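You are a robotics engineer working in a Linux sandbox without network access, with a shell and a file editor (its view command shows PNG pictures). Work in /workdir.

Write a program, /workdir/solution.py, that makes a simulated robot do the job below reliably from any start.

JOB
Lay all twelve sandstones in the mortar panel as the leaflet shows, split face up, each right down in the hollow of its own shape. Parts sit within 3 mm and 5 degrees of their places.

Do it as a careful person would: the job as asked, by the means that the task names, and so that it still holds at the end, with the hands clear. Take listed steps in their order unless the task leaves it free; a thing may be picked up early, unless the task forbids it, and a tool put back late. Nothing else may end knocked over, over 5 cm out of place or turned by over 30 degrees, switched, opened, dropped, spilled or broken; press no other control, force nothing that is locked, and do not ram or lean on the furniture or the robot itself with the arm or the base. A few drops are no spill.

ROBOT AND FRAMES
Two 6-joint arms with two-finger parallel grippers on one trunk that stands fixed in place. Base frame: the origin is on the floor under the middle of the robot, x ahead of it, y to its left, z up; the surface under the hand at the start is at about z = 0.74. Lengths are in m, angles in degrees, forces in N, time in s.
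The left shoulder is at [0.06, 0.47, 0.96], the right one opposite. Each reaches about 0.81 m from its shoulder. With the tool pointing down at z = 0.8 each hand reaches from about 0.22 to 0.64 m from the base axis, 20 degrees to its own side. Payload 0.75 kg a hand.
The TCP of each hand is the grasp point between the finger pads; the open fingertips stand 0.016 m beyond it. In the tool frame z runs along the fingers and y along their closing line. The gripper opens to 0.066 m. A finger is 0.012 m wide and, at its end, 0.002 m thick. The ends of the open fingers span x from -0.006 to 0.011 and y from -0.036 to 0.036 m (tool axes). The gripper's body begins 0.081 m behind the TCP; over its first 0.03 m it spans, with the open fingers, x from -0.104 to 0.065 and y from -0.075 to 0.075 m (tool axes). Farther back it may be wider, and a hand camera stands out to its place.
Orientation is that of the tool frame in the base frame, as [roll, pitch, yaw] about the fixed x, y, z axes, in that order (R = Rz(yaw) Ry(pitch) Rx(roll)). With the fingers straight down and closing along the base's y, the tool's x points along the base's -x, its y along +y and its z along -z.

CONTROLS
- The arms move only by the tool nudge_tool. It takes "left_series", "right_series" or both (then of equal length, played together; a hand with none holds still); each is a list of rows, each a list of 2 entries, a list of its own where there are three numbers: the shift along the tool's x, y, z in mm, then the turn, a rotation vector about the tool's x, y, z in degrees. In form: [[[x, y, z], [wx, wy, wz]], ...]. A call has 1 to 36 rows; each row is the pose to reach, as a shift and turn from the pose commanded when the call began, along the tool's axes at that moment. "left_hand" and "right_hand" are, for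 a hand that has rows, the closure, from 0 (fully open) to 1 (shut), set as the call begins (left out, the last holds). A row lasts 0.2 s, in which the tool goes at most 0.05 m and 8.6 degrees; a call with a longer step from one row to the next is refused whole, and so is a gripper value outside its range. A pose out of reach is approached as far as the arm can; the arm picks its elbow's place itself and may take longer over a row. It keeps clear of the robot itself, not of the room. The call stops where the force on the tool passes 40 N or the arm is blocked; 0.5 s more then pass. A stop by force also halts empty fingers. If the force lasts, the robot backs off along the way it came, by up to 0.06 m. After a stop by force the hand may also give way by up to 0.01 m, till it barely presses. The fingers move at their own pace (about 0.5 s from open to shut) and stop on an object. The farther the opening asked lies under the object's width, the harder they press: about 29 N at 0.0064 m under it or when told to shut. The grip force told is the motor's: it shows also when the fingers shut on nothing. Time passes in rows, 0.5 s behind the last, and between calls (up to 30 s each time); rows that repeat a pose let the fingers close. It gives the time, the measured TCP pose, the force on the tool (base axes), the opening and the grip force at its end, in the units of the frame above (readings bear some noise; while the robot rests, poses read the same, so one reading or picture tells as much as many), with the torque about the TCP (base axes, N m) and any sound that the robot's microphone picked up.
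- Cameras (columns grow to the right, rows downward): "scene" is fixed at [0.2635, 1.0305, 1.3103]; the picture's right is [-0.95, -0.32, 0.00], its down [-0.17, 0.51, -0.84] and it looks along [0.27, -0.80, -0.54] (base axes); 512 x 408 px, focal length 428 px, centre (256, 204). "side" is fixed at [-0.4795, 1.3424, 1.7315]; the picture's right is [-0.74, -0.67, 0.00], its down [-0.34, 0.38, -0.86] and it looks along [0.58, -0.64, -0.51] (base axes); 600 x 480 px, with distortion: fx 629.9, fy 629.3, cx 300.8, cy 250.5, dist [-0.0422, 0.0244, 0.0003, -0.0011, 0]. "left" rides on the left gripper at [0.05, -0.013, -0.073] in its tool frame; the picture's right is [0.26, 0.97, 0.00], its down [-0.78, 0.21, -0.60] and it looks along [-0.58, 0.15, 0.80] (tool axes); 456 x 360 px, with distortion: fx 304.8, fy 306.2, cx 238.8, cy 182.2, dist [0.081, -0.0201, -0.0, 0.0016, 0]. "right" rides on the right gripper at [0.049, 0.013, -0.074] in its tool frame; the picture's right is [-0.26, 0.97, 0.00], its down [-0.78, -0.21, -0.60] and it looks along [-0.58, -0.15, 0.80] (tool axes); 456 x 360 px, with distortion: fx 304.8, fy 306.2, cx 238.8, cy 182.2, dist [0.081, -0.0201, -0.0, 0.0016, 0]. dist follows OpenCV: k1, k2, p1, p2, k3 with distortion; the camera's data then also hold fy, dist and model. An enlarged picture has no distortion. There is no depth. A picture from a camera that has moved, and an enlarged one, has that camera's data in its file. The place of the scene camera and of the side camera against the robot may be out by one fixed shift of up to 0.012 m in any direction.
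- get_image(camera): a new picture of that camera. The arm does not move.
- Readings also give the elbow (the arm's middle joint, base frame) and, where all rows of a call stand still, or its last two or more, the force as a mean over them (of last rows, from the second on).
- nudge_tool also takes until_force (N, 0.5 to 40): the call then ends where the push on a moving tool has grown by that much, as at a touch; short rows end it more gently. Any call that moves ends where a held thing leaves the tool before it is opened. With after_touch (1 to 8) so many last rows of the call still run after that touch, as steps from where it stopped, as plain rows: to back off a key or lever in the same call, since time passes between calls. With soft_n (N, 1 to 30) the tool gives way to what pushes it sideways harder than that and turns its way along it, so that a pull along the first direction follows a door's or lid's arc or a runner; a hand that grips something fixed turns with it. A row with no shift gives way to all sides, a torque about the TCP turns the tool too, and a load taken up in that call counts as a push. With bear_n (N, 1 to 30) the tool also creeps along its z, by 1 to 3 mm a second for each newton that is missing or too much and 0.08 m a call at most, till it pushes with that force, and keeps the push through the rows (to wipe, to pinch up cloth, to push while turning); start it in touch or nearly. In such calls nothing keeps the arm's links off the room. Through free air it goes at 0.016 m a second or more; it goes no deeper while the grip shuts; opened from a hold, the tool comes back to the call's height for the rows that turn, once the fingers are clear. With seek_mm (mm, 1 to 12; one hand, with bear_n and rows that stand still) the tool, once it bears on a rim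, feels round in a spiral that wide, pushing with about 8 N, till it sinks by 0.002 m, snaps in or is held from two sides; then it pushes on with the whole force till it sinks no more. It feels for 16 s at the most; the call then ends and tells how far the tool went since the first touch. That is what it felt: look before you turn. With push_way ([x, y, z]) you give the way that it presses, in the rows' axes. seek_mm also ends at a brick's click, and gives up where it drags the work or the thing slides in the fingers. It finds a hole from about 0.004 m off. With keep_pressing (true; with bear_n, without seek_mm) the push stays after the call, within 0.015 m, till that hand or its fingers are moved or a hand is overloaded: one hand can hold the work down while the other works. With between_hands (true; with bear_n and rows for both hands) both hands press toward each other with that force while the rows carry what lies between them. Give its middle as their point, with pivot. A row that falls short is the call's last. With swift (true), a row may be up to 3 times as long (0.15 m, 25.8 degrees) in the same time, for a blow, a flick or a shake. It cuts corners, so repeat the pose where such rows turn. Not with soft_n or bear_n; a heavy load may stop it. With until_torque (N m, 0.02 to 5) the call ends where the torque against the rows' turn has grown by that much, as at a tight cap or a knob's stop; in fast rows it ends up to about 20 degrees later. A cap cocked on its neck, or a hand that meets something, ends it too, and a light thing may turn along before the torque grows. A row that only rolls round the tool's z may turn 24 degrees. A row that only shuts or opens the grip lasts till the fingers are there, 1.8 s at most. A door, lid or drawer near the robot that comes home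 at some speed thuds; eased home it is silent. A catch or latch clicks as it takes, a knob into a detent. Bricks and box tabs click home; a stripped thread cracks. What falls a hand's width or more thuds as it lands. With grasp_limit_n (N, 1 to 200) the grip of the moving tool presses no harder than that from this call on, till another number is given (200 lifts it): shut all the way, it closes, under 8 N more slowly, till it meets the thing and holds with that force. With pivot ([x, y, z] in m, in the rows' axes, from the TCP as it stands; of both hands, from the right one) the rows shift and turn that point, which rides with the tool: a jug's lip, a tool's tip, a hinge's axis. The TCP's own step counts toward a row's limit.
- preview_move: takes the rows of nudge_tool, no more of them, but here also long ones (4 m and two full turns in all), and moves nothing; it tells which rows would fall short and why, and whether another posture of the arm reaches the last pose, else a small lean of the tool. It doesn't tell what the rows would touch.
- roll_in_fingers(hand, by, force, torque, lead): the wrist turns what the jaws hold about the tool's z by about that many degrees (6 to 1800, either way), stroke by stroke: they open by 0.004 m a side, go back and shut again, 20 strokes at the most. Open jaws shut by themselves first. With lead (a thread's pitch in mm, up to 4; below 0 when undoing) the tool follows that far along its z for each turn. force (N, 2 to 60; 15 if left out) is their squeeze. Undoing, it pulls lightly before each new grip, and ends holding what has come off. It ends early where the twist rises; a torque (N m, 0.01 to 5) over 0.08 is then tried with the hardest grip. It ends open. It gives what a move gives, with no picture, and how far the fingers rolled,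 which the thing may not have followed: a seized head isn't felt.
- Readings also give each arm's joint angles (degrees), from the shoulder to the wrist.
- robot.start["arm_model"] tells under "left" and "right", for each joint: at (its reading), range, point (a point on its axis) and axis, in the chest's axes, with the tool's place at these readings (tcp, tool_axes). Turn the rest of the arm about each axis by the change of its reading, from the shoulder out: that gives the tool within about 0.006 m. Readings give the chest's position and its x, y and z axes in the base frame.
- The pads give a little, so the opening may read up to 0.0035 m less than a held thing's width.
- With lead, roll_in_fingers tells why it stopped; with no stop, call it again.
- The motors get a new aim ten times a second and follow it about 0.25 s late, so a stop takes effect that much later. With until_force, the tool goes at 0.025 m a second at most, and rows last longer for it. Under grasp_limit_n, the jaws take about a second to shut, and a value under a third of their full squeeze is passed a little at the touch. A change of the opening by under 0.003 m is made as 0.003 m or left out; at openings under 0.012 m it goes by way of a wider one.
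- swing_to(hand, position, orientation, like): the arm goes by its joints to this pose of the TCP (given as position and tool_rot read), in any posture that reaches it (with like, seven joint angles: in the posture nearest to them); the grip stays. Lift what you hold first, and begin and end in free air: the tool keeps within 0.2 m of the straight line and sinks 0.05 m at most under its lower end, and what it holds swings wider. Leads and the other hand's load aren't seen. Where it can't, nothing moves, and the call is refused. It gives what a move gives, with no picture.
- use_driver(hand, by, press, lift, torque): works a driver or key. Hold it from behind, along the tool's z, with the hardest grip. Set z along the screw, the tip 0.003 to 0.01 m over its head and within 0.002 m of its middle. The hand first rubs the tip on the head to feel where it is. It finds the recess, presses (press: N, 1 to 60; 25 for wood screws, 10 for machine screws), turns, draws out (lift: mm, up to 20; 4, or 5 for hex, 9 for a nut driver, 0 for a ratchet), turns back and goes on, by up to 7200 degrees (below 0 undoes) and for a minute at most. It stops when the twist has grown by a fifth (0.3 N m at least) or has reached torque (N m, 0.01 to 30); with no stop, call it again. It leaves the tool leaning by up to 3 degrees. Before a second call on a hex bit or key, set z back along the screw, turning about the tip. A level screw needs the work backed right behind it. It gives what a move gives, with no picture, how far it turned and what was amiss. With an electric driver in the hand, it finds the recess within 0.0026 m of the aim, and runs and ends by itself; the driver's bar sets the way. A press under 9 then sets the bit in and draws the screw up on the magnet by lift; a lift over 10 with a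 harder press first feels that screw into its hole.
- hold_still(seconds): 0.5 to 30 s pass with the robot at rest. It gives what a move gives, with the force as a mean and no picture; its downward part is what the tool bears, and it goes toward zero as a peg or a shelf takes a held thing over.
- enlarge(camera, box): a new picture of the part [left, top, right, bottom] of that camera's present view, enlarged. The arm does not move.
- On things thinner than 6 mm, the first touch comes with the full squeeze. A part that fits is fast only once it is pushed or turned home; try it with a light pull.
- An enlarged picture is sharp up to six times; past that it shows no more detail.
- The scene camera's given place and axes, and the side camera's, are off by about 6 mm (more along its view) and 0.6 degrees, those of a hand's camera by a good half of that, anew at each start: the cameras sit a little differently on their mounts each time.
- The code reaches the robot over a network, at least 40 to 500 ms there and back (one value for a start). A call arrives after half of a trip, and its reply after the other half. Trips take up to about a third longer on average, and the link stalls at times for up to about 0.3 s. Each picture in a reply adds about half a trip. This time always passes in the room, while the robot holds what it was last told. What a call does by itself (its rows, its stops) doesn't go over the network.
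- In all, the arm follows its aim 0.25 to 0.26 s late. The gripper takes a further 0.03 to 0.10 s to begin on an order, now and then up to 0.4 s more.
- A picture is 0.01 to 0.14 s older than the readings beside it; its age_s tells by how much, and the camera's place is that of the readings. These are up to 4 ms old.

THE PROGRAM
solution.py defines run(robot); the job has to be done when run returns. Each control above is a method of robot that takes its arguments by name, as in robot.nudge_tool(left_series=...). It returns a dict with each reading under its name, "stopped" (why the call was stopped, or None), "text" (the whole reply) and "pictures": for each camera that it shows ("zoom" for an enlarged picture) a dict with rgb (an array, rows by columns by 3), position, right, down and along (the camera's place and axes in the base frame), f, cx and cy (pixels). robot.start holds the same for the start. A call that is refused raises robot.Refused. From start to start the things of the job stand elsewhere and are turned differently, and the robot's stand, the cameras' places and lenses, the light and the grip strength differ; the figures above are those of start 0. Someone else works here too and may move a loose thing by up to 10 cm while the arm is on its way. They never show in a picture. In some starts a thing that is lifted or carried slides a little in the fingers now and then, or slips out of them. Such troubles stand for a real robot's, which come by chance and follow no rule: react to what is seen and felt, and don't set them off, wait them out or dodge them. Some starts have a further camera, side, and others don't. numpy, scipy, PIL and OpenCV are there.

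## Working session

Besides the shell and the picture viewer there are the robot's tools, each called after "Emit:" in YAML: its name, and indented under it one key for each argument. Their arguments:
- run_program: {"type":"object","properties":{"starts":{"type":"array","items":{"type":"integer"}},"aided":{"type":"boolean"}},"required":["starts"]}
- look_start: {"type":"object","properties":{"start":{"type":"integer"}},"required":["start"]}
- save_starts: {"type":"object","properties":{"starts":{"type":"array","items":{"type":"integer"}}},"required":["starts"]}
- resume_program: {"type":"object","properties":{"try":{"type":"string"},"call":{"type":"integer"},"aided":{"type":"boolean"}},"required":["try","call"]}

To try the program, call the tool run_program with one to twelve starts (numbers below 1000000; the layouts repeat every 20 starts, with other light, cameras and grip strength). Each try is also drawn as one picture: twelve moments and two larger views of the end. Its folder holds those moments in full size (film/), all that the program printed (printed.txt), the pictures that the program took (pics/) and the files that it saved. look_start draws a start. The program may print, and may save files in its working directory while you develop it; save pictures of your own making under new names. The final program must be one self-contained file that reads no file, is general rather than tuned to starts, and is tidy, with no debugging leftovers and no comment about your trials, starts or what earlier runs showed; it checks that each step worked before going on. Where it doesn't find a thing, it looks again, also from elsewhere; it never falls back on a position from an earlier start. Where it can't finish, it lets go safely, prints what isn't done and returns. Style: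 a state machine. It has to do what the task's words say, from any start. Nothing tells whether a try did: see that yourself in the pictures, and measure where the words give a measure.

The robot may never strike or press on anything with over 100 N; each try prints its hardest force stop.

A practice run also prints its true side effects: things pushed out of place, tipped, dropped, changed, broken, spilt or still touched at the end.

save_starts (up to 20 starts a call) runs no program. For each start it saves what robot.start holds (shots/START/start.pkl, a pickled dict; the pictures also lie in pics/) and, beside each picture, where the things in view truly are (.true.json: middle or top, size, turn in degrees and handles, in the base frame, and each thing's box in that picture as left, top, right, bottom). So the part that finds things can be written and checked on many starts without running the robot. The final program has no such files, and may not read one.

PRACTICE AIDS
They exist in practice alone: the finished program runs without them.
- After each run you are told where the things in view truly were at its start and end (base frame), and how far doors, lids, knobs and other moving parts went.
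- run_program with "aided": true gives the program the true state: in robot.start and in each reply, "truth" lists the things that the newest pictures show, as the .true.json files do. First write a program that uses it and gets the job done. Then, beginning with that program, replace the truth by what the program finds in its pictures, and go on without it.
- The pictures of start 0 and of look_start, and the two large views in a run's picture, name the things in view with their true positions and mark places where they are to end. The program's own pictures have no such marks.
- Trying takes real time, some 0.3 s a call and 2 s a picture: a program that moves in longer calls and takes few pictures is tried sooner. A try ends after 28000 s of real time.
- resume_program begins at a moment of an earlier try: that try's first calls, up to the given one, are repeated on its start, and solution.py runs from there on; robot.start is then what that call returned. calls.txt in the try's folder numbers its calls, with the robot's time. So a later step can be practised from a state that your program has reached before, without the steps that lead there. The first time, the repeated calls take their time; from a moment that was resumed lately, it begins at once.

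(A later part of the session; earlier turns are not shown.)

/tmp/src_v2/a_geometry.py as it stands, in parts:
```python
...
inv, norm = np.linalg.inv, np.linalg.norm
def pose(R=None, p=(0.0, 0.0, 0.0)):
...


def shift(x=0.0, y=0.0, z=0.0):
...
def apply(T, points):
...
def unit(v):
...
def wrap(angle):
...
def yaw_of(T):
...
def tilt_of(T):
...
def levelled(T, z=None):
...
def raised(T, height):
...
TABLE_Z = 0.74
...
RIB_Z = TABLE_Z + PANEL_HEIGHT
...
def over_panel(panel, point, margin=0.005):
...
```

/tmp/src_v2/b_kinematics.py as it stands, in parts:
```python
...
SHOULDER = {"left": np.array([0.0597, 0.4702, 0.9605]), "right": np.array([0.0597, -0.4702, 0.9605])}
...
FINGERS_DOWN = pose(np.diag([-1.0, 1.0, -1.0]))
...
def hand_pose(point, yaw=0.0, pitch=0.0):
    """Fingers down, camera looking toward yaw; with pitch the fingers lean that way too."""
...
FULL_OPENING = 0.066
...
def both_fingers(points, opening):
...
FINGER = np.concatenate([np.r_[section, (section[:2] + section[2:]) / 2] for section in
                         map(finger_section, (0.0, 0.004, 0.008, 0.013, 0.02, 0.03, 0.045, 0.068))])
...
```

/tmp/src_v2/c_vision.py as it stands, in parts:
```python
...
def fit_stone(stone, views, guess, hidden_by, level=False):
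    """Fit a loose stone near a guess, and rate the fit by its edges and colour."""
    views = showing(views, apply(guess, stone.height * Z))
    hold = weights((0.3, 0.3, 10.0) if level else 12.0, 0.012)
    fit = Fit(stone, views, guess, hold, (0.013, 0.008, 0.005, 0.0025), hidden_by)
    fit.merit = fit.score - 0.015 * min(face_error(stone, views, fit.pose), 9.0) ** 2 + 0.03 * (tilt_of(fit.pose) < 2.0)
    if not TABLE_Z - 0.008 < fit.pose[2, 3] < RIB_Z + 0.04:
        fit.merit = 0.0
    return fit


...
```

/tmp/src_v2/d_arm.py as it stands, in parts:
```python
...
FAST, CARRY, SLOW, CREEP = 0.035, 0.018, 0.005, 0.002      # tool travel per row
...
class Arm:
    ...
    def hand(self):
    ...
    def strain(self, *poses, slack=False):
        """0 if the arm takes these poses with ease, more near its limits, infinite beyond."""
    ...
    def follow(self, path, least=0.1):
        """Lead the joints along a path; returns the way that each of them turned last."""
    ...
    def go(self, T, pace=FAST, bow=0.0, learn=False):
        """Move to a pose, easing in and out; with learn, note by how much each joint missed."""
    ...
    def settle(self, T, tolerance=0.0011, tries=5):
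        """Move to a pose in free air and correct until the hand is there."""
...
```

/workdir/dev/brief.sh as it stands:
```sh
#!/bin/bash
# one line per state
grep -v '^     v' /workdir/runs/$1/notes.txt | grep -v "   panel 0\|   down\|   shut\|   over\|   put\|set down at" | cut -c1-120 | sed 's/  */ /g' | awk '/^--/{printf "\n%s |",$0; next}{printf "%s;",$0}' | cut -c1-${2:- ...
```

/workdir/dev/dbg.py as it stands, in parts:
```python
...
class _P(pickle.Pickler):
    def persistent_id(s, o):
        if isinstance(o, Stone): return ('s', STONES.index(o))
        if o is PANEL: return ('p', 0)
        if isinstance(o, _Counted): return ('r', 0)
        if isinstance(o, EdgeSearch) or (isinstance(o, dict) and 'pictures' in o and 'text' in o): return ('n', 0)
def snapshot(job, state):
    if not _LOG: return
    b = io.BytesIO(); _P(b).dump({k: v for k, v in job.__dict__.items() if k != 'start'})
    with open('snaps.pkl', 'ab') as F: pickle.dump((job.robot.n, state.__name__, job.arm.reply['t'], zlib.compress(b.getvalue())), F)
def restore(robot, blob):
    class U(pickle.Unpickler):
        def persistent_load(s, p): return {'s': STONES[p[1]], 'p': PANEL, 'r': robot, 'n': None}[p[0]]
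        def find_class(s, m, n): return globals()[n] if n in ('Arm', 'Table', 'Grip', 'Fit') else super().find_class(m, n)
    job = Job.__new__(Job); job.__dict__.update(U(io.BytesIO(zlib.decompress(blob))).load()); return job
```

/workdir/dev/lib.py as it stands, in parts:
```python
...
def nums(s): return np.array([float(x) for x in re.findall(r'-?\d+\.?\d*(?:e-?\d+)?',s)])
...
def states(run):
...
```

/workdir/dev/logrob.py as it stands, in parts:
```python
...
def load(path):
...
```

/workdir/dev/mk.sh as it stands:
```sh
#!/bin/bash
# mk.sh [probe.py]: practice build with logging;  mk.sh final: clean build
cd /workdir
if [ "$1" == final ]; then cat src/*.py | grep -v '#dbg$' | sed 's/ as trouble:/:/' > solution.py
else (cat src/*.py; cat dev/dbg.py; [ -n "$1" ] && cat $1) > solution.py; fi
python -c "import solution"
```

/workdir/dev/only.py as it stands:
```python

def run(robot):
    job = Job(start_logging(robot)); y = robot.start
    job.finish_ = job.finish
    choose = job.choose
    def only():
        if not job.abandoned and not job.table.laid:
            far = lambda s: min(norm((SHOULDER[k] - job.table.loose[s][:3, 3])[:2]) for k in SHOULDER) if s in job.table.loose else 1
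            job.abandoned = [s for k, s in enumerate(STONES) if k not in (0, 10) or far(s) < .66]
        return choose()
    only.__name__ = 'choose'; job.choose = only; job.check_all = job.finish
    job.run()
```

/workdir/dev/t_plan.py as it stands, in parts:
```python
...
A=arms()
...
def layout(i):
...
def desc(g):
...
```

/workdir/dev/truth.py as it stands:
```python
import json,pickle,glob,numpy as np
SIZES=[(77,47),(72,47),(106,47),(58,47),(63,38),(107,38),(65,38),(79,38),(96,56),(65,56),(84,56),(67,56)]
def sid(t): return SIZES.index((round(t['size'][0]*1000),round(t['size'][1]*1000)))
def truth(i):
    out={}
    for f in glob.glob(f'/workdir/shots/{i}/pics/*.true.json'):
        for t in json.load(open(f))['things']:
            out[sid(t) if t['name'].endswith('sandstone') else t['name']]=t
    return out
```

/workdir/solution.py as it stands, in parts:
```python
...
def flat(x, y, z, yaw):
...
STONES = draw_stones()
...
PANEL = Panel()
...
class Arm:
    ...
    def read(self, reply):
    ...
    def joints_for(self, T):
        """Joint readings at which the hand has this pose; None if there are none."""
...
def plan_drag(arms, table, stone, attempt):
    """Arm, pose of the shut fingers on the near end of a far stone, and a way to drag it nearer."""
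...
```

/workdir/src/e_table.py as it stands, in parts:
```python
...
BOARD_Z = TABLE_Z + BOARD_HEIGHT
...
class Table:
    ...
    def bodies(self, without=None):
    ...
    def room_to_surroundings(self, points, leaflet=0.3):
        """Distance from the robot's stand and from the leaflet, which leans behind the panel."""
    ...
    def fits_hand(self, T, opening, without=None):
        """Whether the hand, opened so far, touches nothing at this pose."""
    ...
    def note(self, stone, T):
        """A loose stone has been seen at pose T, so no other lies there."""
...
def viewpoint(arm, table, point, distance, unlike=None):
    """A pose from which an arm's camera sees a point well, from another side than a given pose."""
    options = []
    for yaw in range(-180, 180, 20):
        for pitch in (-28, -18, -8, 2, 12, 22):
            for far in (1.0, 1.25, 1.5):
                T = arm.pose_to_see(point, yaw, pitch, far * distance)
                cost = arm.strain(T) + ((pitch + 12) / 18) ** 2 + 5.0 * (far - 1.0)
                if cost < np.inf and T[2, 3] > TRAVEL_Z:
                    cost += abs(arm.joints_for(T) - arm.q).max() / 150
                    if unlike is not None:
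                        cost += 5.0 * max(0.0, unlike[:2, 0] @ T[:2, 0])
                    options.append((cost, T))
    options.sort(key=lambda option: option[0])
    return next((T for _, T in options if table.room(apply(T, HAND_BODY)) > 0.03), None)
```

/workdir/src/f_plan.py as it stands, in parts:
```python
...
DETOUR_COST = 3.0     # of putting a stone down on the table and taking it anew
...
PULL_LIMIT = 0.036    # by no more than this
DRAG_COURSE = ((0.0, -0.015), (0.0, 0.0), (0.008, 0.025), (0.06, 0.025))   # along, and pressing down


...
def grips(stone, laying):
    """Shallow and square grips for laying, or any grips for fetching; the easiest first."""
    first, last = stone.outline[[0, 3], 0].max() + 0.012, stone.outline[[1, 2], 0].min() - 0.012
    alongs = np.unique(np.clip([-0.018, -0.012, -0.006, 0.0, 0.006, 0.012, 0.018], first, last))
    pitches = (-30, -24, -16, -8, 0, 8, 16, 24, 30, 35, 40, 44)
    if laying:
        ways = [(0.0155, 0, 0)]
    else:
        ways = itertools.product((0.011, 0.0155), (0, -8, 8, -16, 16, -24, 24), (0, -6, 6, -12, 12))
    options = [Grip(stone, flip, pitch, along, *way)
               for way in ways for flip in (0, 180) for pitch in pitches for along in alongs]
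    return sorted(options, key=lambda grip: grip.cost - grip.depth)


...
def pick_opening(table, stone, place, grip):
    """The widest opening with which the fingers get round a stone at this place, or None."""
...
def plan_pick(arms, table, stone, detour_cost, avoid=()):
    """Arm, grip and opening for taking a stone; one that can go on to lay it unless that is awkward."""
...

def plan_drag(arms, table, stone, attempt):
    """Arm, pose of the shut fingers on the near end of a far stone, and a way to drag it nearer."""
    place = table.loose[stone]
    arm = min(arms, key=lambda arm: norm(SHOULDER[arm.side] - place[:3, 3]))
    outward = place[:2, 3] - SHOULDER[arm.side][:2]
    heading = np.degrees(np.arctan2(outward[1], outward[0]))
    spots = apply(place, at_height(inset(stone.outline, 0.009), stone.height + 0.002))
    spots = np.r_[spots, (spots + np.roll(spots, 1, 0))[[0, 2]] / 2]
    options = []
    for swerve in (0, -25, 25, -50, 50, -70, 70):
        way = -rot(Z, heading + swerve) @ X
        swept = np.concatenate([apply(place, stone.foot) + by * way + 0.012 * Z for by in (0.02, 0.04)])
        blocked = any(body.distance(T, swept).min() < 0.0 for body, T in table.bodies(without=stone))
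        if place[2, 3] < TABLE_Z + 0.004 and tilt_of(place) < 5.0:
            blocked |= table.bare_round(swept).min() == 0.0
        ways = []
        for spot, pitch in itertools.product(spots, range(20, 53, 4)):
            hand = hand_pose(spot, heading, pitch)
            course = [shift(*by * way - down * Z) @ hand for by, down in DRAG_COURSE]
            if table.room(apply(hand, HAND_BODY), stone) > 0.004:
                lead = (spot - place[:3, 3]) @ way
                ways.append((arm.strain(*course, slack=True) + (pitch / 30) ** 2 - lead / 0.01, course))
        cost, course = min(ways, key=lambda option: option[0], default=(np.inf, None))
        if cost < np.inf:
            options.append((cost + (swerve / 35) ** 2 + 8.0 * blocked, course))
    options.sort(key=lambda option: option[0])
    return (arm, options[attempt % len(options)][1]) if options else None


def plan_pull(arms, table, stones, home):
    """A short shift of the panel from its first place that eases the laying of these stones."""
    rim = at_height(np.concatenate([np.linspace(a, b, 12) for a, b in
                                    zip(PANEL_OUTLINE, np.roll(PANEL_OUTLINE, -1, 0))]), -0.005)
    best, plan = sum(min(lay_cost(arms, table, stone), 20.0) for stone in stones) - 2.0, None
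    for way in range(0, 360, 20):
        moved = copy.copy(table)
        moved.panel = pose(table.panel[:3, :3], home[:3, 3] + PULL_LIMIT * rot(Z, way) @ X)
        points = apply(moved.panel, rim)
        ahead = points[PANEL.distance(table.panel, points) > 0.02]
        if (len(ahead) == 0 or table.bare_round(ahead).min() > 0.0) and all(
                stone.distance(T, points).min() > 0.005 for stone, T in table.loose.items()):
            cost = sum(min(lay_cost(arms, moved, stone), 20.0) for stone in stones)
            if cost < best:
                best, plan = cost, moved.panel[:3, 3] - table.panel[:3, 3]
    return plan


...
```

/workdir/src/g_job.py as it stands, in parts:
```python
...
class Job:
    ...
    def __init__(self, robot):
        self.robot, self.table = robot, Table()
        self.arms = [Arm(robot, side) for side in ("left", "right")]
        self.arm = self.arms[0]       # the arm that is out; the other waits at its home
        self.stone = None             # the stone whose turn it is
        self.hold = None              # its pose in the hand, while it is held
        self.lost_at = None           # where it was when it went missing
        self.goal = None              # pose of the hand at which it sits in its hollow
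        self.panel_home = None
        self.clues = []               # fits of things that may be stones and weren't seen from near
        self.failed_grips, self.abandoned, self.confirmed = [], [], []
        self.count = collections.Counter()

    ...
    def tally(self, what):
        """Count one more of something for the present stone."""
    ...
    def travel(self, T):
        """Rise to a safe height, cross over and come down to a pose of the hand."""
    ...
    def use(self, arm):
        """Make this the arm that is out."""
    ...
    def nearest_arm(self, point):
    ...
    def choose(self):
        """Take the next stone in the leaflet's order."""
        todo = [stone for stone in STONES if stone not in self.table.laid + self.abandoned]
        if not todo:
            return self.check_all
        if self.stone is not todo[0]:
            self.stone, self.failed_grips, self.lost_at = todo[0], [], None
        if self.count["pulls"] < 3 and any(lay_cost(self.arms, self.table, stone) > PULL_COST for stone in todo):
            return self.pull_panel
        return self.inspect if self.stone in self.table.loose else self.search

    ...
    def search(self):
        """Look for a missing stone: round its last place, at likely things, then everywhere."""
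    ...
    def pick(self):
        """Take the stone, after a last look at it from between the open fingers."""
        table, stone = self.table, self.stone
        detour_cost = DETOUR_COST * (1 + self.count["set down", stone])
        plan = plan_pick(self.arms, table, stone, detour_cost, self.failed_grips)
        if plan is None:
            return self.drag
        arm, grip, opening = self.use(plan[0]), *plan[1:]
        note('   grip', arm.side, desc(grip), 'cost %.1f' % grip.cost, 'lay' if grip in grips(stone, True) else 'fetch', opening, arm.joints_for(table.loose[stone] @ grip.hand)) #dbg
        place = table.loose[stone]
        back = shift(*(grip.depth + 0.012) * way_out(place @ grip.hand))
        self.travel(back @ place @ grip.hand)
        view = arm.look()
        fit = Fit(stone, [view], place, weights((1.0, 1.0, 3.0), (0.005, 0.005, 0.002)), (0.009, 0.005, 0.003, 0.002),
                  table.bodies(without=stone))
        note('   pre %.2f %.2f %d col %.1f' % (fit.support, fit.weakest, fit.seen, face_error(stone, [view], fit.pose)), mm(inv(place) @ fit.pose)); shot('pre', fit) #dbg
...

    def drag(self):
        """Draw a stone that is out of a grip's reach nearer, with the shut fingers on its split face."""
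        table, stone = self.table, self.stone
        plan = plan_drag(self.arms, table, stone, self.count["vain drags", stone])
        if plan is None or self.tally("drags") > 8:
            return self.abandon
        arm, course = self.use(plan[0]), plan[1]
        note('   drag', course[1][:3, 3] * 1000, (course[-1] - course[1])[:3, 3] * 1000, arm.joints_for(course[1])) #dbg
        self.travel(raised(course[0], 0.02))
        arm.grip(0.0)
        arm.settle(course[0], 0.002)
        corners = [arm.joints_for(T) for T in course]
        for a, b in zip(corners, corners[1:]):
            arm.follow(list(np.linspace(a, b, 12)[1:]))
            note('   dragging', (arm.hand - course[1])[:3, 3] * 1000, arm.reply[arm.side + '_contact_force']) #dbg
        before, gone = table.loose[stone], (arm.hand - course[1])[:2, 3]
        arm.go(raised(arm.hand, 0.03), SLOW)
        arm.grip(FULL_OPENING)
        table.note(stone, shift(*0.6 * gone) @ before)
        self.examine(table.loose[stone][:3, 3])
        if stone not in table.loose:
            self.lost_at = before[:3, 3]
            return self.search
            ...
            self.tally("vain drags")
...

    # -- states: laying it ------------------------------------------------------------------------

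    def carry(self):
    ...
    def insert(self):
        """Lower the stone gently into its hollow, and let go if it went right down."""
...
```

```bash
cd /workdir && python - <<'E'
s=open('dev/dbg.py').read()
s=s.replace("        if o is PANEL: return ('p', 0)\n","        if o is PANEL: return ('p', 0)\n        if isinstance(o, type) and globals().get(o.__name__) is o: return ('c', o.__name__)\n")
s=s.replace("def persistent_load(s, p): return {","def persistent_load(s, p): return globals()[p[1]] if p[0] == 'c' else {")
s=s.replace("        def find_class(s, m, n): return globals()[n] if n in ('Arm', 'Table', 'Grip', 'Fit') else super().find_class(m, n)\n","")
s=s.replace("{k: v for k, v in job.__dict__.items() if k != 'start'}","{k: v for k, v in job.__dict__.items() if not callable(v) or k == 'robot'}")
open('dev/dbg.py','w').write(s)
E
dev/mk.sh dev/only.py; cat > dev/smoke.py <<'E'
import runpy,pickle,os
os.makedirs('/tmp/smoke',exist_ok=True); os.chdir('/tmp/smoke')
if os.path.exists('snaps.pkl'): os.remove('snaps.pkl')
G=runpy.run_path('/workdir/solution.py')
class Stop(Exception): pass
class R:
    start=pickle.load(open('/workdir/shots/0/start.pkl','rb')); Refused=KeyError
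    def __getattr__(s,n): raise Stop(n)
try: G['run'](R())
except Stop as e: print('reached',e)
if os.path.exists('snaps.pkl'):
    n,st,t,b=pickle.load(open('snaps.pkl','rb')); j=G['restore'](None,b); print(st,len(b),j.arm in j.arms)
E
python dev/smoke.py; cd dev; cat fake.py; python - <<'E'
from t_plan import *
for i,k,T in ((18,10,None),(14,0,None),(6,0,flat(.716,-.097,.74,-178))):
    tb,tr=layout(i); tb.bare=np.ones((250,120))
    if T is not None: tb.loose[STONES[k]]=T
    for att in range(3):
        t=time.time(); p=plan_drag(A,tb,STONES[k],att)
        print(i,p and (p[1][1][:3,3]*1000,(p[1][-1]-p[1][1])[:3,3]*1000,[p[0].joints_for(c) for c in p[1][1:3]]),time.time()-t)
E
```

```text
reached swing_to
start 1137 True
from lib import *
class FakeRobot:
    def __init__(s,i): s.start=pickle.load(open(f'/workdir/shots/{i}/start.pkl','rb'))
def arms(i=0):
    A=[Arm(FakeRobot(i),s) for s in('left','right')]
    for a in A: a.q=a.joints_for(a.home)
    return A
def survey(d):
    D=pickle.load(open(f'/workdir/runs/{d}/views.pkl','rb'));V=[]
    for x in D['views']:
        v=View.__new__(View);v.__dict__.update(x);v.log=np.log(v.rgb.astype(np.float32)+12);V.append(v)
    return D['P'],V,truth(D['layout'])
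18 (array([ 646.96, -202.58,  780.6 ]), array([-37.55, -46.8 , -25.  ]), [array([24.28, 58.36, 48.03,  0.84, 53.63, -2.36]), array([23.92, 58.74, 52.3 ,  1.06, 48.98, -2.9 ])]) 0.11730337142944336
18 (array([ 646.96, -202.58,  780.6 ]), array([-53.81, -26.55, -25.  ]), [array([24.28, 58.36, 48.03,  0.84, 53.63, -2.36]), array([24.25, 58.51, 52.77,  0.91, 48.74, -2.49])]) 0.11424803733825684
18 (array([ 634.01, -157.39,  780.6 ]), array([-59.99,  -1.32, -25.  ]), [array([28.86, 61.16, 42.43, -1.06, 56.43,  3.03]), array([29.22, 61.2 , 47.33, -1.29, 51.51,  3.59])]) 0.1164560317993164
14 (array([ 660.37, -179.88,  778.1 ]), array([-53.44, -27.29, -25.  ]), [array([25.61, 61.59, 43.13,  0.75, 51.29, -1.78]), array([25.59, 61.52, 48.28,  0.82, 46.22, -1.9 ])]) 0.10880732536315918
14 (array([ 660.37, -179.88,  778.1 ]), array([-36.9 , -47.31, -25.  ]), [array([25.61, 61.59, 43.13,  0.75, 51.29, -1.78]), array([25.26, 61.77, 47.77,  1.01, 46.48, -2.33])]) 0.10651898384094238
14 (array([ 660.37, -179.88,  778.1 ]), array([-13.45, -58.47, -25.  ]), [array([25.61, 61.59, 43.13,  0.75, 51.29, -1.78]), array([24.99, 62.43, 46.41,  1.14, 47.17, -2.66])]) 0.10665249824523926
6 (array([ 686.69, -111.99,  768.6 ]), array([-52.16, -29.66, -25.  ]), [array([29.77, 67.19, 39.79, -0.17, 33.01,  0.25]), array([29.77, 67.47, 44.29, -0.2 , 28.24,  0.28])]) 0.06963348388671875
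6 (array([ 686.69, -111.99,  768.6 ]), array([-59.8 ,  -4.84, -25.  ]), [array([29.77, 67.19, 39.79, -0.17, 33.01,  0.25]), array([30.1 , 67.71, 43.78, -0.64, 28.51,  0.93])]) 0.06979107856750488
6 (array([ 686.69, -111.99,  768.6 ]), array([-34.74, -48.92, -25.  ]), [array([29.77, 67.19, 39.79, -0.17, 33.01,  0.25]), array([29.43, 67.71, 43.79,  0.26, 28.5 , -0.37])]) 0.07080221176147461
```

Emit:
run_program:
  starts: [18,6]

```text
start 18: the program ran to its end; ended at 685 s after 285 calls; force stops 0; side effects: none; picture: runs/013_start18/film.png
truly, at the start (base frame, m): mortar panel middle [0.457, 0.282, 0.753], turned -30.0 degrees; orange sandstone middle [0.41, -0.149, 0.764], turned 84.0 degrees; cream sandstone middle [0.521, 0.705, 0.764], turned 87.0 degrees; brown sandstone middle [0.66, -0.174, 0.765], turned -74.0 degrees; yellow sandstone middle [0.635, 0.748, 0.764], turned 160.0 degrees; beige sandstone middle [0.496, -0.158, 0.764], turned 91.0 degrees; red sandstone middle [0.53, 0.007, 0.765], turned -93.0 degrees; yellow sandstone middle [0.353, 0.693, 0.758], turned 19.0 degrees; cream sandstone middle [0.629, 0.53, 0.764], turned -18.0 degrees; brown sandstone middle [0.598, 0.046, 0.765], turned -107.0 degrees; yellow sandstone middle [0.39, 0.541, 0.764], turned -159.0 degrees; beige sandstone middle [0.467, 0.621, 0.764], turned -175.0 degrees; orange sandstone middle [0.438, 0.007, 0.765], turned -95.0 degrees; second stone board middle [0.53, -0.055, 0.746], turned -90.0 degrees; sandstone leaflet middle [0.795, 0.29, 0.873], turned -92.0 degrees; teal t-shirt middle [0.445, -0.348, 0.762], its own corners (two of the hem, then the upper outer ends) [[0.468, -0.399, 0.743], [0.439, -0.344, 0.742], [0.507,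 -0.316, 0.741], [0.33, -0.392, 0.741]], the middle of its top edge [0.41, -0.303, 0.742], 22% lying open
truly, at the end (base frame, m): mortar panel middle [0.457, 0.282, 0.753], turned -30.0 degrees; orange sandstone middle [0.41, -0.149, 0.764], turned 84.0 degrees; cream sandstone middle [0.521, 0.705, 0.764], turned 87.0 degrees; brown sandstone middle [0.468, 0.214, 0.766], turned -30.0 degrees; yellow sandstone middle [0.635, 0.748, 0.764], turned 160.0 degrees; beige sandstone middle [0.496, -0.158, 0.764], turned 91.0 degrees; red sandstone middle [0.53, 0.008, 0.765], turned -93.0 degrees; yellow sandstone middle [0.353, 0.693, 0.758], turned 19.0 degrees; cream sandstone middle [0.629, 0.53, 0.764], turned -18.0 degrees; brown sandstone middle [0.384, 0.391, 0.766], turned -30.0 degrees; yellow sandstone middle [0.39, 0.541, 0.764], turned -159.0 degrees; beige sandstone middle [0.467, 0.621, 0.764], turned -175.0 degrees; orange sandstone middle [0.438, 0.008, 0.765], turned -95.0 degrees; teal t-shirt middle [0.445, -0.348, 0.762], its own corners (two of the hem, then the upper outer ends) [[0.468, -0.399, 0.743], [0.439, -0.344, 0.742], [0.507, -0.316, 0.741], [0.33, -0.392, 0.741]], the middle of its top edge [0.41, -0.303, 0.742], 22% lying open; first stone board middle [0.52, 0.643, 0.746], turned -90.0 degrees
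Not laid: yellow stone (row 1, place 2), beige stone (row 1, place 3), orange stone (row 1, place 4), beige stone (row 2, place 1), red stone (row 2, place 2), yellow stone (row 2, place 3), cream stone (row 2, place 4), orange stone (row 3, place 1), cream stone (row 3, place 2), yellow stone (row 3, place 4)

start 6: the program ran to its end; ended at 272 s after 116 calls; force stops 0; side effects: none; picture: runs/013_start6/film.png
truly, at the start (base frame, m): mortar panel middle [0.5, 0.13, 0.753], turned -90.0 degrees; orange sandstone middle [0.412, -0.256, 0.764], turned -150.0 degrees; cream sandstone middle [0.519, 0.521, 0.764], turned 91.0 degrees; brown sandstone middle [0.642, -0.254, 0.765], turned 118.0 degrees; yellow sandstone middle [0.622, 0.528, 0.764], turned -95.0 degrees; beige sandstone middle [0.533, -0.341, 0.763], turned -50.0 degrees; red sandstone middle [0.551, -0.113, 0.765], turned 6.0 degrees; yellow sandstone middle [0.393, 0.569, 0.764], turned 144.0 degrees; cream sandstone middle [0.645, 0.347, 0.764], turned 79.0 degrees; brown sandstone middle [0.681, -0.155, 0.763], turned -177.0 degrees; yellow sandstone middle [0.448, 0.462, 0.764], turned -90.0 degrees; beige sandstone middle [0.53, 0.403, 0.764], turned 92.0 degrees; orange sandstone middle [0.438, -0.143, 0.765], turned -95.0 degrees; second stone board middle [0.53, -0.205, 0.746], turned -90.0 degrees; teal t-shirt middle [0.445, -0.498, 0.762], its own corners (two of the hem, then the upper outer ends) [[0.468, -0.549, 0.743], [0.439, -0.494, 0.742], [0.507, -0.466, 0.741], [0.33, -0.542, 0.741]], the middle of its top edge [0.41, -0.453, 0.742], 22% lying open
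truly, at the end (base frame, m): mortar panel middle [0.5, 0.13, 0.753], turned -90.0 degrees; orange sandstone middle [0.412, -0.256, 0.764], turned -150.0 degrees; cream sandstone middle [0.519, 0.521, 0.764], turned 91.0 degrees; brown sandstone middle [0.642, -0.254, 0.765], turned 118.0 degrees; yellow sandstone middle [0.622, 0.528, 0.764], turned -95.0 degrees; beige sandstone middle [0.533, -0.341, 0.763], turned -50.0 degrees; red sandstone middle [0.551, -0.113, 0.765], turned 6.0 degrees; yellow sandstone middle [0.393, 0.569, 0.764], turned 144.0 degrees; cream sandstone middle [0.645, 0.347, 0.764], turned 79.0 degrees; brown sandstone middle [0.559, 0.249, 0.766], turned -90.0 degrees; yellow sandstone middle [0.448, 0.462, 0.764], turned -90.0 degrees; beige sandstone middle [0.53, 0.403, 0.764], turned 92.0 degrees; orange sandstone middle [0.438, -0.142, 0.765], turned -95.0 degrees; teal t-shirt middle [0.445, -0.498, 0.762], its own corners (two of the hem, then the upper outer ends) [[0.468, -0.549, 0.743], [0.439, -0.494, 0.742], [0.507, -0.466, 0.741], [0.33, -0.542, 0.741]], the middle of its top edge [0.41, -0.453, 0.742], 22% lying open; first stone board middle [0.53, 0.465, 0.746], turned -90.0 degrees; second stone board middle [0.53, -0.205, 0.746], turned -90.0 degrees
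Not laid: yellow stone (row 1, place 2), beige stone (row 1, place 3), orange stone (row 1, place 4), beige stone (row 2, place 1), red stone (row 2, place 2), yellow stone (row 2, place 3), cream stone (row 2, place 4), orange stone (row 3, place 1), cream stone (row 3, place 2), brown stone (row 3, place 3), yellow stone (row 3, place 4)
```

```bash
cd /workdir && dev/brief.sh 013_start18 420 | sed -n '6,$p' | grep -v "align\|insert\|carry\|choose"; echo; dev/brief.sh 013_start6 300 | sed -n '6,$p'
```

```text
-- inspect 0 right t=142 | found 0 0.75 [599.1 45.5 750.1] yaw -108 tilt 2;
-- pick 0 left t=169 | grip left p35 a-6 h17 s16 r12 cost 13.8 fetch 0.066 [-29.7 66.7 39.5 -33.6 51.3 80.7]; pre 0.73 0.72 71 col 1.9 [ 0.4 0.2 0. -0.2 -0.5 -0.7]; hold 0.72 0.72 53 col 2.7 [-7.3 -0.7 -4. 7.9 -4.3 -1.2] open 2.1;
-- set_down 0 left t=195 |!! stopped stopped in row 6 (left hand): the held thing left the tool; the commanded pose is now the measured one;!! trouble Interrupted('stopped in row 6 (left hand): the held thing left the tool; the commanded pose is now the measur;
-- recover 0 left t=197 |!! lost the stone at [0.6 0. 0.8];
-- search 0 left t=204 | found 0 0.73 [603.2 48.7 749.4] yaw -91 tilt 2; found 5 0.71 [529.8 4.9 749.3] yaw -94 tilt 0; found 3 0.70 [435.4 2.3 751.4] yaw -95 tilt 4;
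-- inspect 0 left t=215 | found 0 0.80 [602.5 48.8 749.3] yaw -90 tilt 1;
-- pick 0 left t=229 | grip left p40 a-6 h17 s16 r0 cost 8.4 fetch 0.066 [-28.7 65.1 44.4 -39.3 47.5 65.9]; pre 0.83 0.83 52 col 1.1 [-0.4 0.3 -0.2 -1.3 -1.3 0.6]; hold 0.72 0.70 47 col 1.3 [-1.4 2.9 -1.6 6.3 -0.6 1.7] open -0.6;
-- set_down 0 left t=244 | hold 0.74 0.74 50 col 1.3 [ 1.3 -1.5 1.8 5.9 0.3 -3.6] open -0.6; bow 0.14 0.064 0.821; hold 0.73 0.72 52 col 1.6 [-0.2 0.5 0.4 0.7 0.1 -0.8] open -0.6;
-- pick 0 left t=285 | grip left p0 a0 h16 cost 0.0 lay 0.066 [-50.2 34.9 97.6 -0.8 48.1 99.3]; pre 0.89 0.85 37 col 1.1 [-0.1 0.1 -0.9 -6.8 -0.2 -2.1]; hold 0.80 0.78 47 col 1.9 [ 0.1 0.1 -0.1 1.5 0.2 -0.5] open -0.6;
-- check 0 left t=326 | seat 0 0.88 0.87 98 col 0.7 [ 0.3 -0.2 -0.3 0.2 -0.7 -0.7] top -0.4;
-- inspect 10 left t=335 | found 10 0.65 [ 657. -178.9 754.7] yaw -76 tilt 0;
-- pick 10 right t=355 |
-- drag 10 right t=355 | drag [ 643.2 -207.1 783.3] [-37.8 -46.6 -25. ] [24.8 56.8 50.8 -0.2 51.2 -6.1]; dragging [-0.5 -1.1 -0.6] [0.3, -0.2, 2.9]; dragging [ 3. -9.9 -12.6] [0.4, -1.1, 12.7]; dragging [-38.2 -47.5 -25.9] [7.1, 3.2, -2.5]; found 10 0.63 [ 657.3 -181.4 753.9] yaw -74 tilt 2;
-- pick 10 right t=394 |
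-- drag 10 right t=394 | drag [ 644. -209.8 782.5] [-54. -26.1 -25. ] [24.6 56.8 51. -0.1 51. -6.2]; dragging [-1.2 -3.5 -1.7] [-4.2, -1.3, 3.0]; dragging [ 0.2 -5.3 -11.3] [0.2, -1.6, 13.8]; dragging [-54. -25.3 -25.1] [7.0, 3.1, -2.1]; found 10 0.72 [ 658.3 -182.1 753.7] yaw -74 tilt 2;
-- pick 10 right t=435 |
-- drag 10 right t=435 | drag [ 632.4 -165.3 782.3] [-60. -0.7 -25. ] [29.1 59.5 45.6 -2.1 53.7 -0.7]; dragging [-0.6 1.4 0.5] [0.4, -0.2, 4.0]; dragging [ 1. 2.3 -0. ] [-2.0, -1.7, 18.9]; dragging [-60.7 -0.2 -24.8] [6.7, 3.6, -2.4]; found 10 0.71 [ 659.5 -180.6 753.6] yaw -75 tilt 2;
-- pick 10 right t=474 |
-- drag 10 right t=474 | drag [ 646.1 -209. 782.2] [-14.8 -58.2 -25. ] [24.6 57.5 49.7 -0.2 51.6 -6.2]; dragging [ 0.1 -0.9 0.7] [-1.8, -0.4, 2.9]; dragging [ 4.1 -7.9 -10.7] [-0.2, 0.5, 13.5]; dragging [-14.9 -59.1 -26.2] [7.9, 2.6, -2.9]; found 10 0.60 [ 662.9 -183.7 754. ] yaw -78 tilt 0;
-- pick 10 right t=517 |
-- drag 10 right t=517 | drag [ 638.2 -165.2 782.6] [-54.6 25. -25. ] [28.9 61.3 42.1 -2.1 55.5 -0.7]; dragging [ 0.7 -0.4 1.6] [-0.2, 0.0, 1.4]; dragging [4.2 2.8 0.4] [-0.8, -2.2, 18.9]; dragging [-54.3 25.1 -24.9] [7.8, 4.3, -2.3]; found 10 0.62 [ 653.2 -180.9 754.6] yaw -84 tilt 3;
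-- pick 10 right t=562 | grip right p24 a6 h17 s0 r12 cost 7.3 fetch 0.066 [ 19.9 66.9 34.8 22.3 61.7 -90.8]; pre 0.84 0.80 57 col 2.8 [-0.6 0.2 0.4 0.2 2.4 -3.1]; hold 0.65 0.63 68 col 2.6 [ 0.3 11.5 2.2 -8.7 0.9 -6.9] open 2.1;
-- set_down 10 right t=581 | hold 0.68 0.68 26 col 2.7 [ -1.1 -61.5 -2.3 19.7 -3.7 -5. ] open 2.1; bow 0.14 0.015 0.799; hold 0.63 0.60 66 col 3.0 [-3.1 57.8 0.1 -9.2 0.5 29.2] open 2.1; hold 0.76 0.71 63 col 1.4 [-2.8 -8.1 -0. 13.6 -0.5 1.8] open 0.5;
-- pick 10 right t=622 | grip left p0 a0 h16 cost 0.0 lay 0.066 [-56.3 39.4 88.6 -0.8 52.6 33.3]; pre 0.78 0.73 51 col 1.7 [-0.5 -0.9 0.6 0.4 1.1 -1.3]; hold 0.78 0.75 62 col 2.6 [-0.5 -0.1 0.3 3.2 0. -2.3] open -0.6;
-- check 10 left t=672 | seat 10 0.88 0.85 106 col 0.5 [-0.4 -0.5 -0.3 -1.1 0.4 -1.7] top -1.3;
-- finish 10 left t=681 |

-- choose right t=158 |
-- inspect 0 right t=158 | found 0 0.67 [ 675.6 -150.6 749.3] yaw -177 tilt 15;
-- pick 0 right t=170 | grip right p44 a18 h18 cost 6.0 fetch 0.066 [ 32.5 65.9 37.9 -18.8 49.6 39.5]; pre 0.73 0.64 67 col 1.9 [-0.2 -0.8 0.5 -0.7 0.7 0.8]; hold 0.84 0.84 23 col 2.4 [-0.3 -2.9 0.8 1. 0.3 4.2] open -0.5;
-- carry 0 right t=186 | lay cost inf [ 71.4 -0.9 164.5 18.2 -1.1 12.9];
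-- set_down 0 right t=186 | hold 0.67 0.63 45 col 0.6 [ 0.2 6. 3.2 -5.3 0.5 0.7] open -0.5; hold 0.65 0.61 46 col 1.2 [-0. 0.2 1.3 -0.8 0. -0.3] open -0.5;
-- pick 0 right t=212 | grip left p0 a0 h16 cost 0.0 lay 0.066 [-56.3 40.2 87. -2. 51.4 4.2]; pre 0.87 0.86 65 col 0.1 [ 0.1 -0.3 -3.2 6.8 0.3 -1.2]; hold 0.79 0.75 51 col 0.6 [ 0.8 -0.1 0.4 0.3 0.4 -0.1] open -0.5;
-- carry 0 left t=237 | lay cost 0.0 [-0.4 0.1 -0.2 -0.7 -0.6 15.1];
-- align 0 left t=246 | hold 0.80 0.76 51 col 2.2 [ 0. -0.5 0. 0.4 -0. -0.4] open -0.5;
-- insert 0 left t=246 | in [ 0.1 -0.2 0.1 -0.9 1. -2.3] [1.3, -2.3, 0.6];
-- check 0 left t=259 | seat 0 0.80 0.76 102 col 1.3 [ 0.6 0.6 0.3 -1.6 -0. -1.2] top -0.6;
-- choose 0 left t=268 |
-- finish 0 left t=268 |
```

```bash
cd /workdir && python - <<'E'
import sys,glob,os; sys.path.insert(0,'dev')
from lib import *
for d in sorted(glob.glob('runs/01[013]_*')):
    run=os.path.basename(d); S=states(run)
    for i,s in enumerate(S):
        if s['name']!='pick': continue
        g=[l for l in s['lines'] if l.startswith('grip')]
        if not g: continue
        m=re.search(r'p(-?\d+) a(-?\d+) h(\d+)(?: s(-?\d+) r(-?\d+))?',g[0]); p,a,h=map(int,m.groups()[:3]); sk,ro=(int(x or 0) for x in m.groups()[3:])
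        nxt=[x for x in S[i:i+4]]
        lost=any('lost the stone' in l for x in nxt for l in x['lines'])
        if abs(sk)+abs(ro)>0 or abs(a)>=12 or lost:
            sh=[l.split()[1] for l in s['lines'] if l.startswith('shut')]
            H=[]
            for x in S[i:i+4]:
                if x is not s and x['name'] in('pick','check'): break
                H+=[l for l in x['lines'] if l.startswith('hold')]
            print(run[:3],run[9:],s['k'],m.group(0),'shut',sh,' | '.join('%s o%s'%(np.round(nums(l[l.index('['):l.index(']')])).astype(int),l.split()[-1]) for l in H[:3]).replace('  ',' '),'LOST' if lost else '')
E
```

```text
010 0 4 p-24 a0 h17 shut ['-1.0']  LOST
010 0 11 p-30 a-12 h17 s0 r-6 shut ['0.3'] [ 7 0 0 -1 2 -1] o0.3 | [ 0 -1 0 0 0 0] o0.3 
010 2 7 p-16 a0 h16 s0 r-6 shut ['-0.6'] [ 0 1 0 -1 0 -2] o-0.6 | [0 0 0 0 0 0] o-0.6 
010 2 9 p8 a0 h16 s0 r-6 shut ['2.0'] [ 6 -6 3 -2 2 -1] o1.2 | [ 0 -29  3 16  0  8] o1.2 | [ 3 -2 -2 2 1 5] o1.2 
011 1 0 p44 a-6 h18 s-24 r0 shut ['0.7'] [ -2 11  2  9 -1 -13] o0.7 | [-1 -1 -1 -2 -1 2] o0.7 
011 10 0 p-30 a-6 h17 s0 r12 shut ['1.9'] [-13 -1 -1 -1 -5  0] o1.9 | [0 0 0 0 0 0] o1.9 
011 13 0 p40 a12 h17 s-24 r0 shut ['0.3'] [ 0  2  4 -15 -2  0] o0.3 | [ 0 0 -1 -2 0 -2] o0.3 
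011 13 3 p8 a0 h16 shut ['-0.6']  LOST
011 13 5 p0 a0 h16 shut ['-0.5']  LOST
011 14 10 p0 a0 h11 s0 r-6 shut ['0.7'] [ 5 0 0 -2 2 0] o0.7 | [0 0 0 0 0 0] o0.7 
011 14 11 p-30 a6 h17 s0 r12 shut ['1.5'] [-12  0  0 -1 -4 -1] o1.5 | [0 0 0 0 0 0] o1.5 
011 3 0 p40 a-6 h17 s24 r0 shut ['0.1'] [ 0 2 -3 4 -1 1] o0.1 | [ 2 32 -1 -7 0 -4] o-0.1 | [ 2 -3 0 -2 0 0] o-0.1 
011 4 5 p8 a0 h11 shut ['-0.6'] [0 0 0 2 0 0] o-0.6 LOST
011 4 11 p-30 a-6 h12 s0 r-6 shut ['0.9'] [ 7 0 -1 0 2 0] o0.9 | [0 0 0 0 0 0] o0.6 
011 5 0 p35 a6 h17 s-16 r12 shut ['2.3'] [-12  2  9 -4 -6  0] o1.7 | [ 0 -2 -4 2 0 0] o1.7 
011 6 0 p44 a18 h18 shut []  
011 6 10 p-8 a0 h16 s0 r-6 shut ['0.7'] [ 3 -2 0 3 1 -2] o0.7 | [1 1 0 0 0 0] o0.7 
011 7 0 p44 a-12 h18 shut ['0.0'] [ 2 -2 0 -1 0 -1] o0.0 | [ 6 0 -2 11 1 2] o-0.1 | [ 0 31 -5 -3 -2 -20] o-0.1 
011 8 0 p44 a18 h18 shut ['-0.5'] [ 0 3 2 -5 0 0] o-0.5 | [ 0 2 0 -2 1 0] o-0.5 
011 8 0 p44 a18 h18 shut ['-0.5'] [-1 2 2 -7 -1 0] o-0.5 | [ 0 1 0 -1 0 0] o-0.5 
011 8 0 p44 a18 h18 shut ['-0.5'] [-1 2 0 -7 0 -1] o-0.5 | [ 0 1 0 -1 0 0] o-0.5 
011 8 10 p44 a-6 h18 s-8 r-12 shut ['2.2'] [ 6 32 -4 -2  1 -14] o1.8 
013 18 0 p35 a-6 h17 s16 r12 shut ['2.1'] [-7 -1 -4 8 -4 -1] o2.1 LOST
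013 18 0 p40 a-6 h17 s16 r0 shut ['-0.6'] [-1 3 -2 6 -1 2] o-0.6 | [ 1 -2 2 6 0 -4] o-0.6 | [ 0 0 0 1 0 -1] o-0.6 
013 18 10 p24 a6 h17 s0 r12 shut ['2.1'] [ 0 12 2 -9 1 -7] o2.1 | [ -1 -62 -2 20 -4 -5] o2.1 | [-3 58 0 -9 0 29] o2.1 
013 6 0 p44 a18 h18 shut ['-0.5'] [ 0 -3 1 1 0 4] o-0.5 | [ 0 6 3 -5 0 1] o-0.5 | [ 0 0 1 -1 0 0] o-0.5 
```

```bash
cd /workdir && cat > dev/ed.py <<'E'
def sub(f,a,b,n=1):
    f='/workdir/src/'+f; s=open(f).read(); assert s.count(a)>=1,(f,a); assert n==0 or s.count(a)==1,('ambiguous',f,a); open(f,'w').write(s.replace(a,b))
def cut(f,a,b,new=''):
    """replace from the start of a up to the start of b"""
    f='/workdir/src/'+f; s=open(f).read(); i=s.index(a); j=s.index(b,i+1) if b else len(s); open(f,'w').write(s[:i]+new+s[j:])
E
cd dev && python - <<'E'
from ed import *
sub('f_plan.py','''DRAG_COURSE = ((0.0, -0.015), (0.0, 0.0), (0.008, 0.025), (0.06, 0.025))   # along, and pressing down
''','''PUSH_COST = 7.0       # a grip that is more awkward than this calls for turning the stone first
''')
cut('f_plan.py','def plan_drag(','def plan_pull(','''def bearing(arm, point):
    """Direction and distance of a point from an arm's shoulder, seen from above."""
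    x, y = (point - SHOULDER[arm.side])[:2]
    return np.degrees(np.arctan2(y, x)), np.hypot(x, y)


def taking_cost(arm, table, stone, place):
    """Cost of the easiest square grip at a place; failing one, a measure of how far off it is."""
    heading, distance = bearing(arm, place[:3, 3])
    best = 9.0 + abs(wrap(2.0 * (yaw_of(place) - heading))) / 16 + max(distance - 0.68, 0.0) / 0.008
    for grip in itertools.takewhile(lambda grip: grip.cost < best, grips(stone, True)):
        cost = grip.cost + arm.strain(place @ grip.hand, raised(place @ grip.hand, 0.05))
        if cost < best and pick_opening(table, stone, place, grip):
            best = cost
    return best


def slides(stone, place):
    """Points on a stone's sides, each with the poses that it takes when pushed there in 5 mm steps."""
    for a, b, side in zip(stone.top, np.roll(stone.top, -1, 0), stone.sides):
        for spot in (a + 0.012 * unit(b - a), (a + b) / 2, b - 0.012 * unit(b - a)):
            lever, gyration = np.cross(side, spot)[2], 0.55 * stone.radius
            push = 0.005 / (1.0 + (lever / gyration) ** 2)
            step = flat(*-push * side, np.degrees(push * lever / gyration ** 2))
            yield spot, side, [place @ np.linalg.matrix_power(step, k) for k in range(13)]


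def push_course(arm, table, stone, spot, side, places):
    """Cost and poses of the shut fingers that push a stone through these places."""
    top = apply(places[0], spot)[2]
    height = max(top - 0.012, BOARD_Z + 0.007)
    heading = bearing(arm, places[0][:3, 3])[0]
    for pitch in (0, -15, 15, -28, 25, 32, 38, 44, 48):
        fingers = apply(hand_pose((0.0, 0.0, height), heading, pitch), np.concatenate(both_fingers(FINGER, 0.0)))
        fingers = fingers[fingers[:, 2] < max(top, height) + 0.002, :2]
        course = []
        for place, gap in [(places[0], 0.007), *((place, 0.0) for place in places)]:
            outward = unit(place[:2, :3] @ side)
            tip = apply(place, spot)[:2] + (gap - (fingers @ outward).min()) * outward
            course.append(hand_pose([*tip, height], heading, pitch))
        cost = arm.strain(*course, raised(course[0], 0.03))
        if cost < 5.0 and all(table.fits_hand(T, 0.0, stone) for T in course[::3]):
            return 0.5 * cost + (pitch / 35) ** 2 + (height + 0.012 - top) / 0.003, course
    return np.inf, None


def plan_push(arm, table, stone, failed):
    """A course of the shut fingers that eases the taking of a stone, and its pose afterwards."""
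    start = table.loose[stone]
    best, plan = taking_cost(arm, table, stone, start) + 1.0, None
    for spot, side, places in slides(stone, start):
        for count in (4, 7, 10, 13):
            end = levelled(places[count - 1], max(start[2, 3], BOARD_Z) if tilt_of(start) > 5.0 else None)
            corners = apply(end, stone.corners)
            cost, course = push_course(arm, table, stone, spot, side, places[:count])
            if course is None or table.room_to_surroundings(corners) < min(
                    table.room_to_surroundings(apply(start, stone.corners)), 0.0):
                break
            cost += count / 10 + sum(4.0 for T in failed if norm(T[:2, 3] - course[0][:2, 3]) < 0.012)
            cost += 3.0 * any(body.distance(T, corners).min() < 0.0 for body, T in table.bodies(without=stone))
            if cost < best:
                cost += taking_cost(arm, table, stone, end)
                if cost < best:
                    best, plan = cost, (course, end)
    return plan


''')
sub('f_plan.py','''    alongs = np.unique(np.clip([-0.018, -0.012, -0.006, 0.0, 0.006, 0.012, 0.018], first, last))
    pitches = (-30, -24, -16, -8, 0, 8, 16, 24, 30, 35, 40, 44)
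''','''    alongs = np.unique(np.clip(0.006 * np.arange(-4, 5), first, last))
    pitches = (-30, -24, -16, -8, 0, 8, 16, 24, 30, 35, 40, 44, 48)
''')
cut('g_job.py','    def drag(self):','    # -- states: laying it','''    def push(self):
        """Turn a stone that lies awkwardly, by pushing on its side with the shut fingers."""
        table, stone = self.table, self.stone
        before = table.loose[stone]
        arm = self.nearest_arm(before[:3, 3])
        self.tally("pushes")
        plan = plan_push(arm, table, stone, self.failed_pushes)
        if plan is None:
            return self.pick
        course, end = plan
        note('   push', course[0][:3, 3] * 1000, course[-1][:3, 3] * 1000, arm.joints_for(course[0]), 'to', end[:3, 3] * 1000, yaw_of(end)) #dbg
        self.use(arm)
        self.travel(raised(course[0], 0.035))
        arm.grip(0.0)
        arm.settle(raised(course[0], 0.02), 0.002)
        arm.go(course[0], SLOW)
        note('   pushing', (arm.hand - course[0])[:3, 3] * 1000, arm.reply[arm.side + '_contact_force']) #dbg
        if arm.hand[2, 3] < course[0][2, 3] + 0.006:
            arm.follow([arm.joints_for(T) for T in course[1:]])
            note('   pushed', (arm.hand - course[-1])[:3, 3] * 1000, arm.reply[arm.side + '_contact_force']) #dbg
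            arm.go(shift(*(course[-2] - course[-1])[:3, 3]) @ arm.hand, SLOW)
            table.note(stone, end)
        arm.go(raised(arm.hand, 0.03), SLOW)
        arm.grip(FULL_OPENING)
        self.failed_pushes.append(course[0])
        self.failed_grips = []
        return self.inspect

''')
sub('g_job.py','''        if plan is None:
            return self.drag
''','''        if (plan is None or plan[1].cost > PUSH_COST) and self.count["pushes", stone] < (2 if plan else 6) \\
                and not over_panel(table.panel, table.loose[stone][:3, 3]):
            return self.push
        if plan is None:
            return self.inspect if self.tally("out of reach") < 3 else self.abandon
''')
sub('g_job.py',"self.failed_grips, self.abandoned, self.confirmed = [], [], []","self.failed_grips, self.failed_pushes, self.abandoned, self.confirmed = [], [], [], []")
sub('g_job.py',"self.stone, self.failed_grips, self.lost_at = todo[0], [], None","self.stone, self.lost_at, self.failed_grips, self.failed_pushes = todo[0], None, [], []")
sub('e_table.py',"for pitch in (-28, -18, -8, 2, 12, 22):","for pitch in (-48, -38, -28, -18, -8, 2, 12, 22):")
sub('e_table.py',"cost = arm.strain(T) + ((pitch + 12) / 18) ** 2 + 5.0 * (far - 1.0)","cost = arm.strain(T) + min(((pitch + 12) / 18) ** 2, 1.2 if pitch < 0 else 9.0) + 5.0 * (far - 1.0)")
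sub('c_vision.py','''    if not TABLE_Z - 0.008 < fit.pose[2, 3] < RIB_Z + 0.04:
        fit.merit = 0.0
''','''    lowest = apply(fit.pose, stone.corners)[:, 2].min()
    fit.merit -= max(TABLE_Z - 0.004 - lowest, lowest - RIB_Z - 0.035, 0.0) / 0.03
''')
E
python - <<'E'
from t_plan import *
for i,k,T in ((18,10,None),(18,0,None),(14,0,None),(6,0,flat(.716,-.097,.74,-178)),(1,0,None),(3,0,None),(5,0,None),(13,0,None),(10,0,None),(14,11,None),(8,10,None)):
    tb,tr=layout(i); tb.bare=np.ones((250,120)); st=STONES[k]
    if T is not None: tb.loose[st]=T
    for j in range(k): del tb.loose[STONES[j]]
    for att in range(3):
        t=time.time(); pp=plan_pick(A,tb,st,DETOUR_COST); P=tb.loose[st]; arm=min(A,key=lambda a:norm(SHOULDER[a.side]-P[:3,3]))
        print(i,k,P[:3,3]*1000,round(yaw_of(P)),pp and (desc(pp[1]),round(pp[1].cost,1)),'%.1fs'%(time.time()-t),end=' ')
        if pp and pp[1].cost<=PUSH_COST: print(); break
        t=time.time(); p=plan_push(arm,tb,st,[])
        print(p and (p[0][0][:3,3]*1000,p[0][-1][:3,3]*1000,round(tilt_of(p[0][0]@FINGERS_DOWN))),'%.1fs'%(time.time()-t))
        if not p: break
        tb.loose[st]=p[1]
tb,tr=layout(14); T=None
for _ in range(2):
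    T=viewpoint(A[1],tb,np.array([.675,-.156,.765]),.19,T); print(T[:3,3],T[:3,0],T[:3,2],A[1].joints_for(T))
E
```

```text
18 10 [ 660. -174.  752.] -74 None 1.0s (array([ 656.51, -118.87,  766.6 ]), array([ 710.38, -172.8 ,  766.6 ]), 38) 0.2s
18 10 [ 659.93 -207.85  752.  ] -135 ('p-24 a0', np.float64(1.0)) 0.0s 
18 0 [598.  46. 752.] -107 ('p35 a0 s16 r12', np.float64(13.5)) 1.0s (array([578.19,  -4.01, 766.6 ]), array([622.24,  45.69, 766.6 ]), 38) 0.2s
18 0 [611.06  99.57 752.  ] -73 ('p-30 a-6', np.float64(1.9)) 0.0s 
14 0 [ 675.  -156.   749.5] -89 ('p35 a6 s-16 r12', np.float64(13.8)) 0.3s None 0.1s
6 0 [716. -97. 740.] -178 None 0.4s None 0.0s
1 0 [ 641. -139.  752.] 98 ('p-30 a0 s-8 r-12', np.float64(10.2)) 0.2s (array([ 696.25, -155.51,  766.6 ]), array([ 653.01, -177.03,  766.6 ]), 38) 0.3s
1 0 [ 625.23 -137.39  752.  ] 65 ('p-24 a-6', np.float64(1.3)) 0.0s 
3 0 [ 652. -101.  752.] -24 ('p40 a-6 s24 r0', np.float64(11.1)) 0.3s (array([ 654.99, -140.78,  766.6 ]), array([ 678.15, -107.56,  766.6 ]), 38) 0.1s
3 0 [655.61 -82.05 752.  ] 8 ('p40 a-12', np.float64(4.0)) 0.1s 
5 0 [630. -73. 752.] -83 ('p35 a6 s-16 r12', np.float64(13.8)) 0.4s None 0.1s
13 0 [618. -78. 752.] -83 ('p35 a6 s-8 r12', np.float64(11.1)) 0.3s (array([ 672.35, -100.49,  766.6 ]), array([ 605.52, -118.  ,  766.6 ]), 38) 0.2s
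13 0 [599.33 -72.98 752.  ] -133 ('p24 a6', np.float64(1.3)) 0.0s 
10 0 [611. -89. 752.] -29 ('p-30 a-6 s0 r12', np.float64(7.9)) 0.2s (array([614.83, -32.51, 766.6 ]), array([579.95, -66.25, 766.6 ]), 38) 0.3s
10 0 [ 606.85 -104.3   752.  ] 4 ('p-24 a0', np.float64(1.0)) 0.0s 
14 11 [681.  552.  749.5] -117 ('p-24 a0', np.float64(1.0)) 0.6s 
8 10 [ 680.14 -244.71  750.83] 69 ('p44 a-12 s-16 r0', np.float64(9.9)) 0.2s (array([ 661.62, -204.41,  768.91]), array([ 701.15, -210.09,  768.91]), 32) 0.1s
8 10 [ 691.32 -252.31  752.  ] 38 ('p-24 a-6', np.float64(1.3)) 0.0s 
[ 0.65 -0.16  0.85] [ 0.63 -0.23  0.74] [ 0.7  -0.25 -0.67] [ 39.79  56.18  50.03 -50.04  56.92 -97.94]
[ 0.67 -0.18  0.85] [0.33 0.58 0.74] [ 0.37  0.64 -0.67] [ 15.58  51.99  58.32  49.56  43.11 106.16]
```

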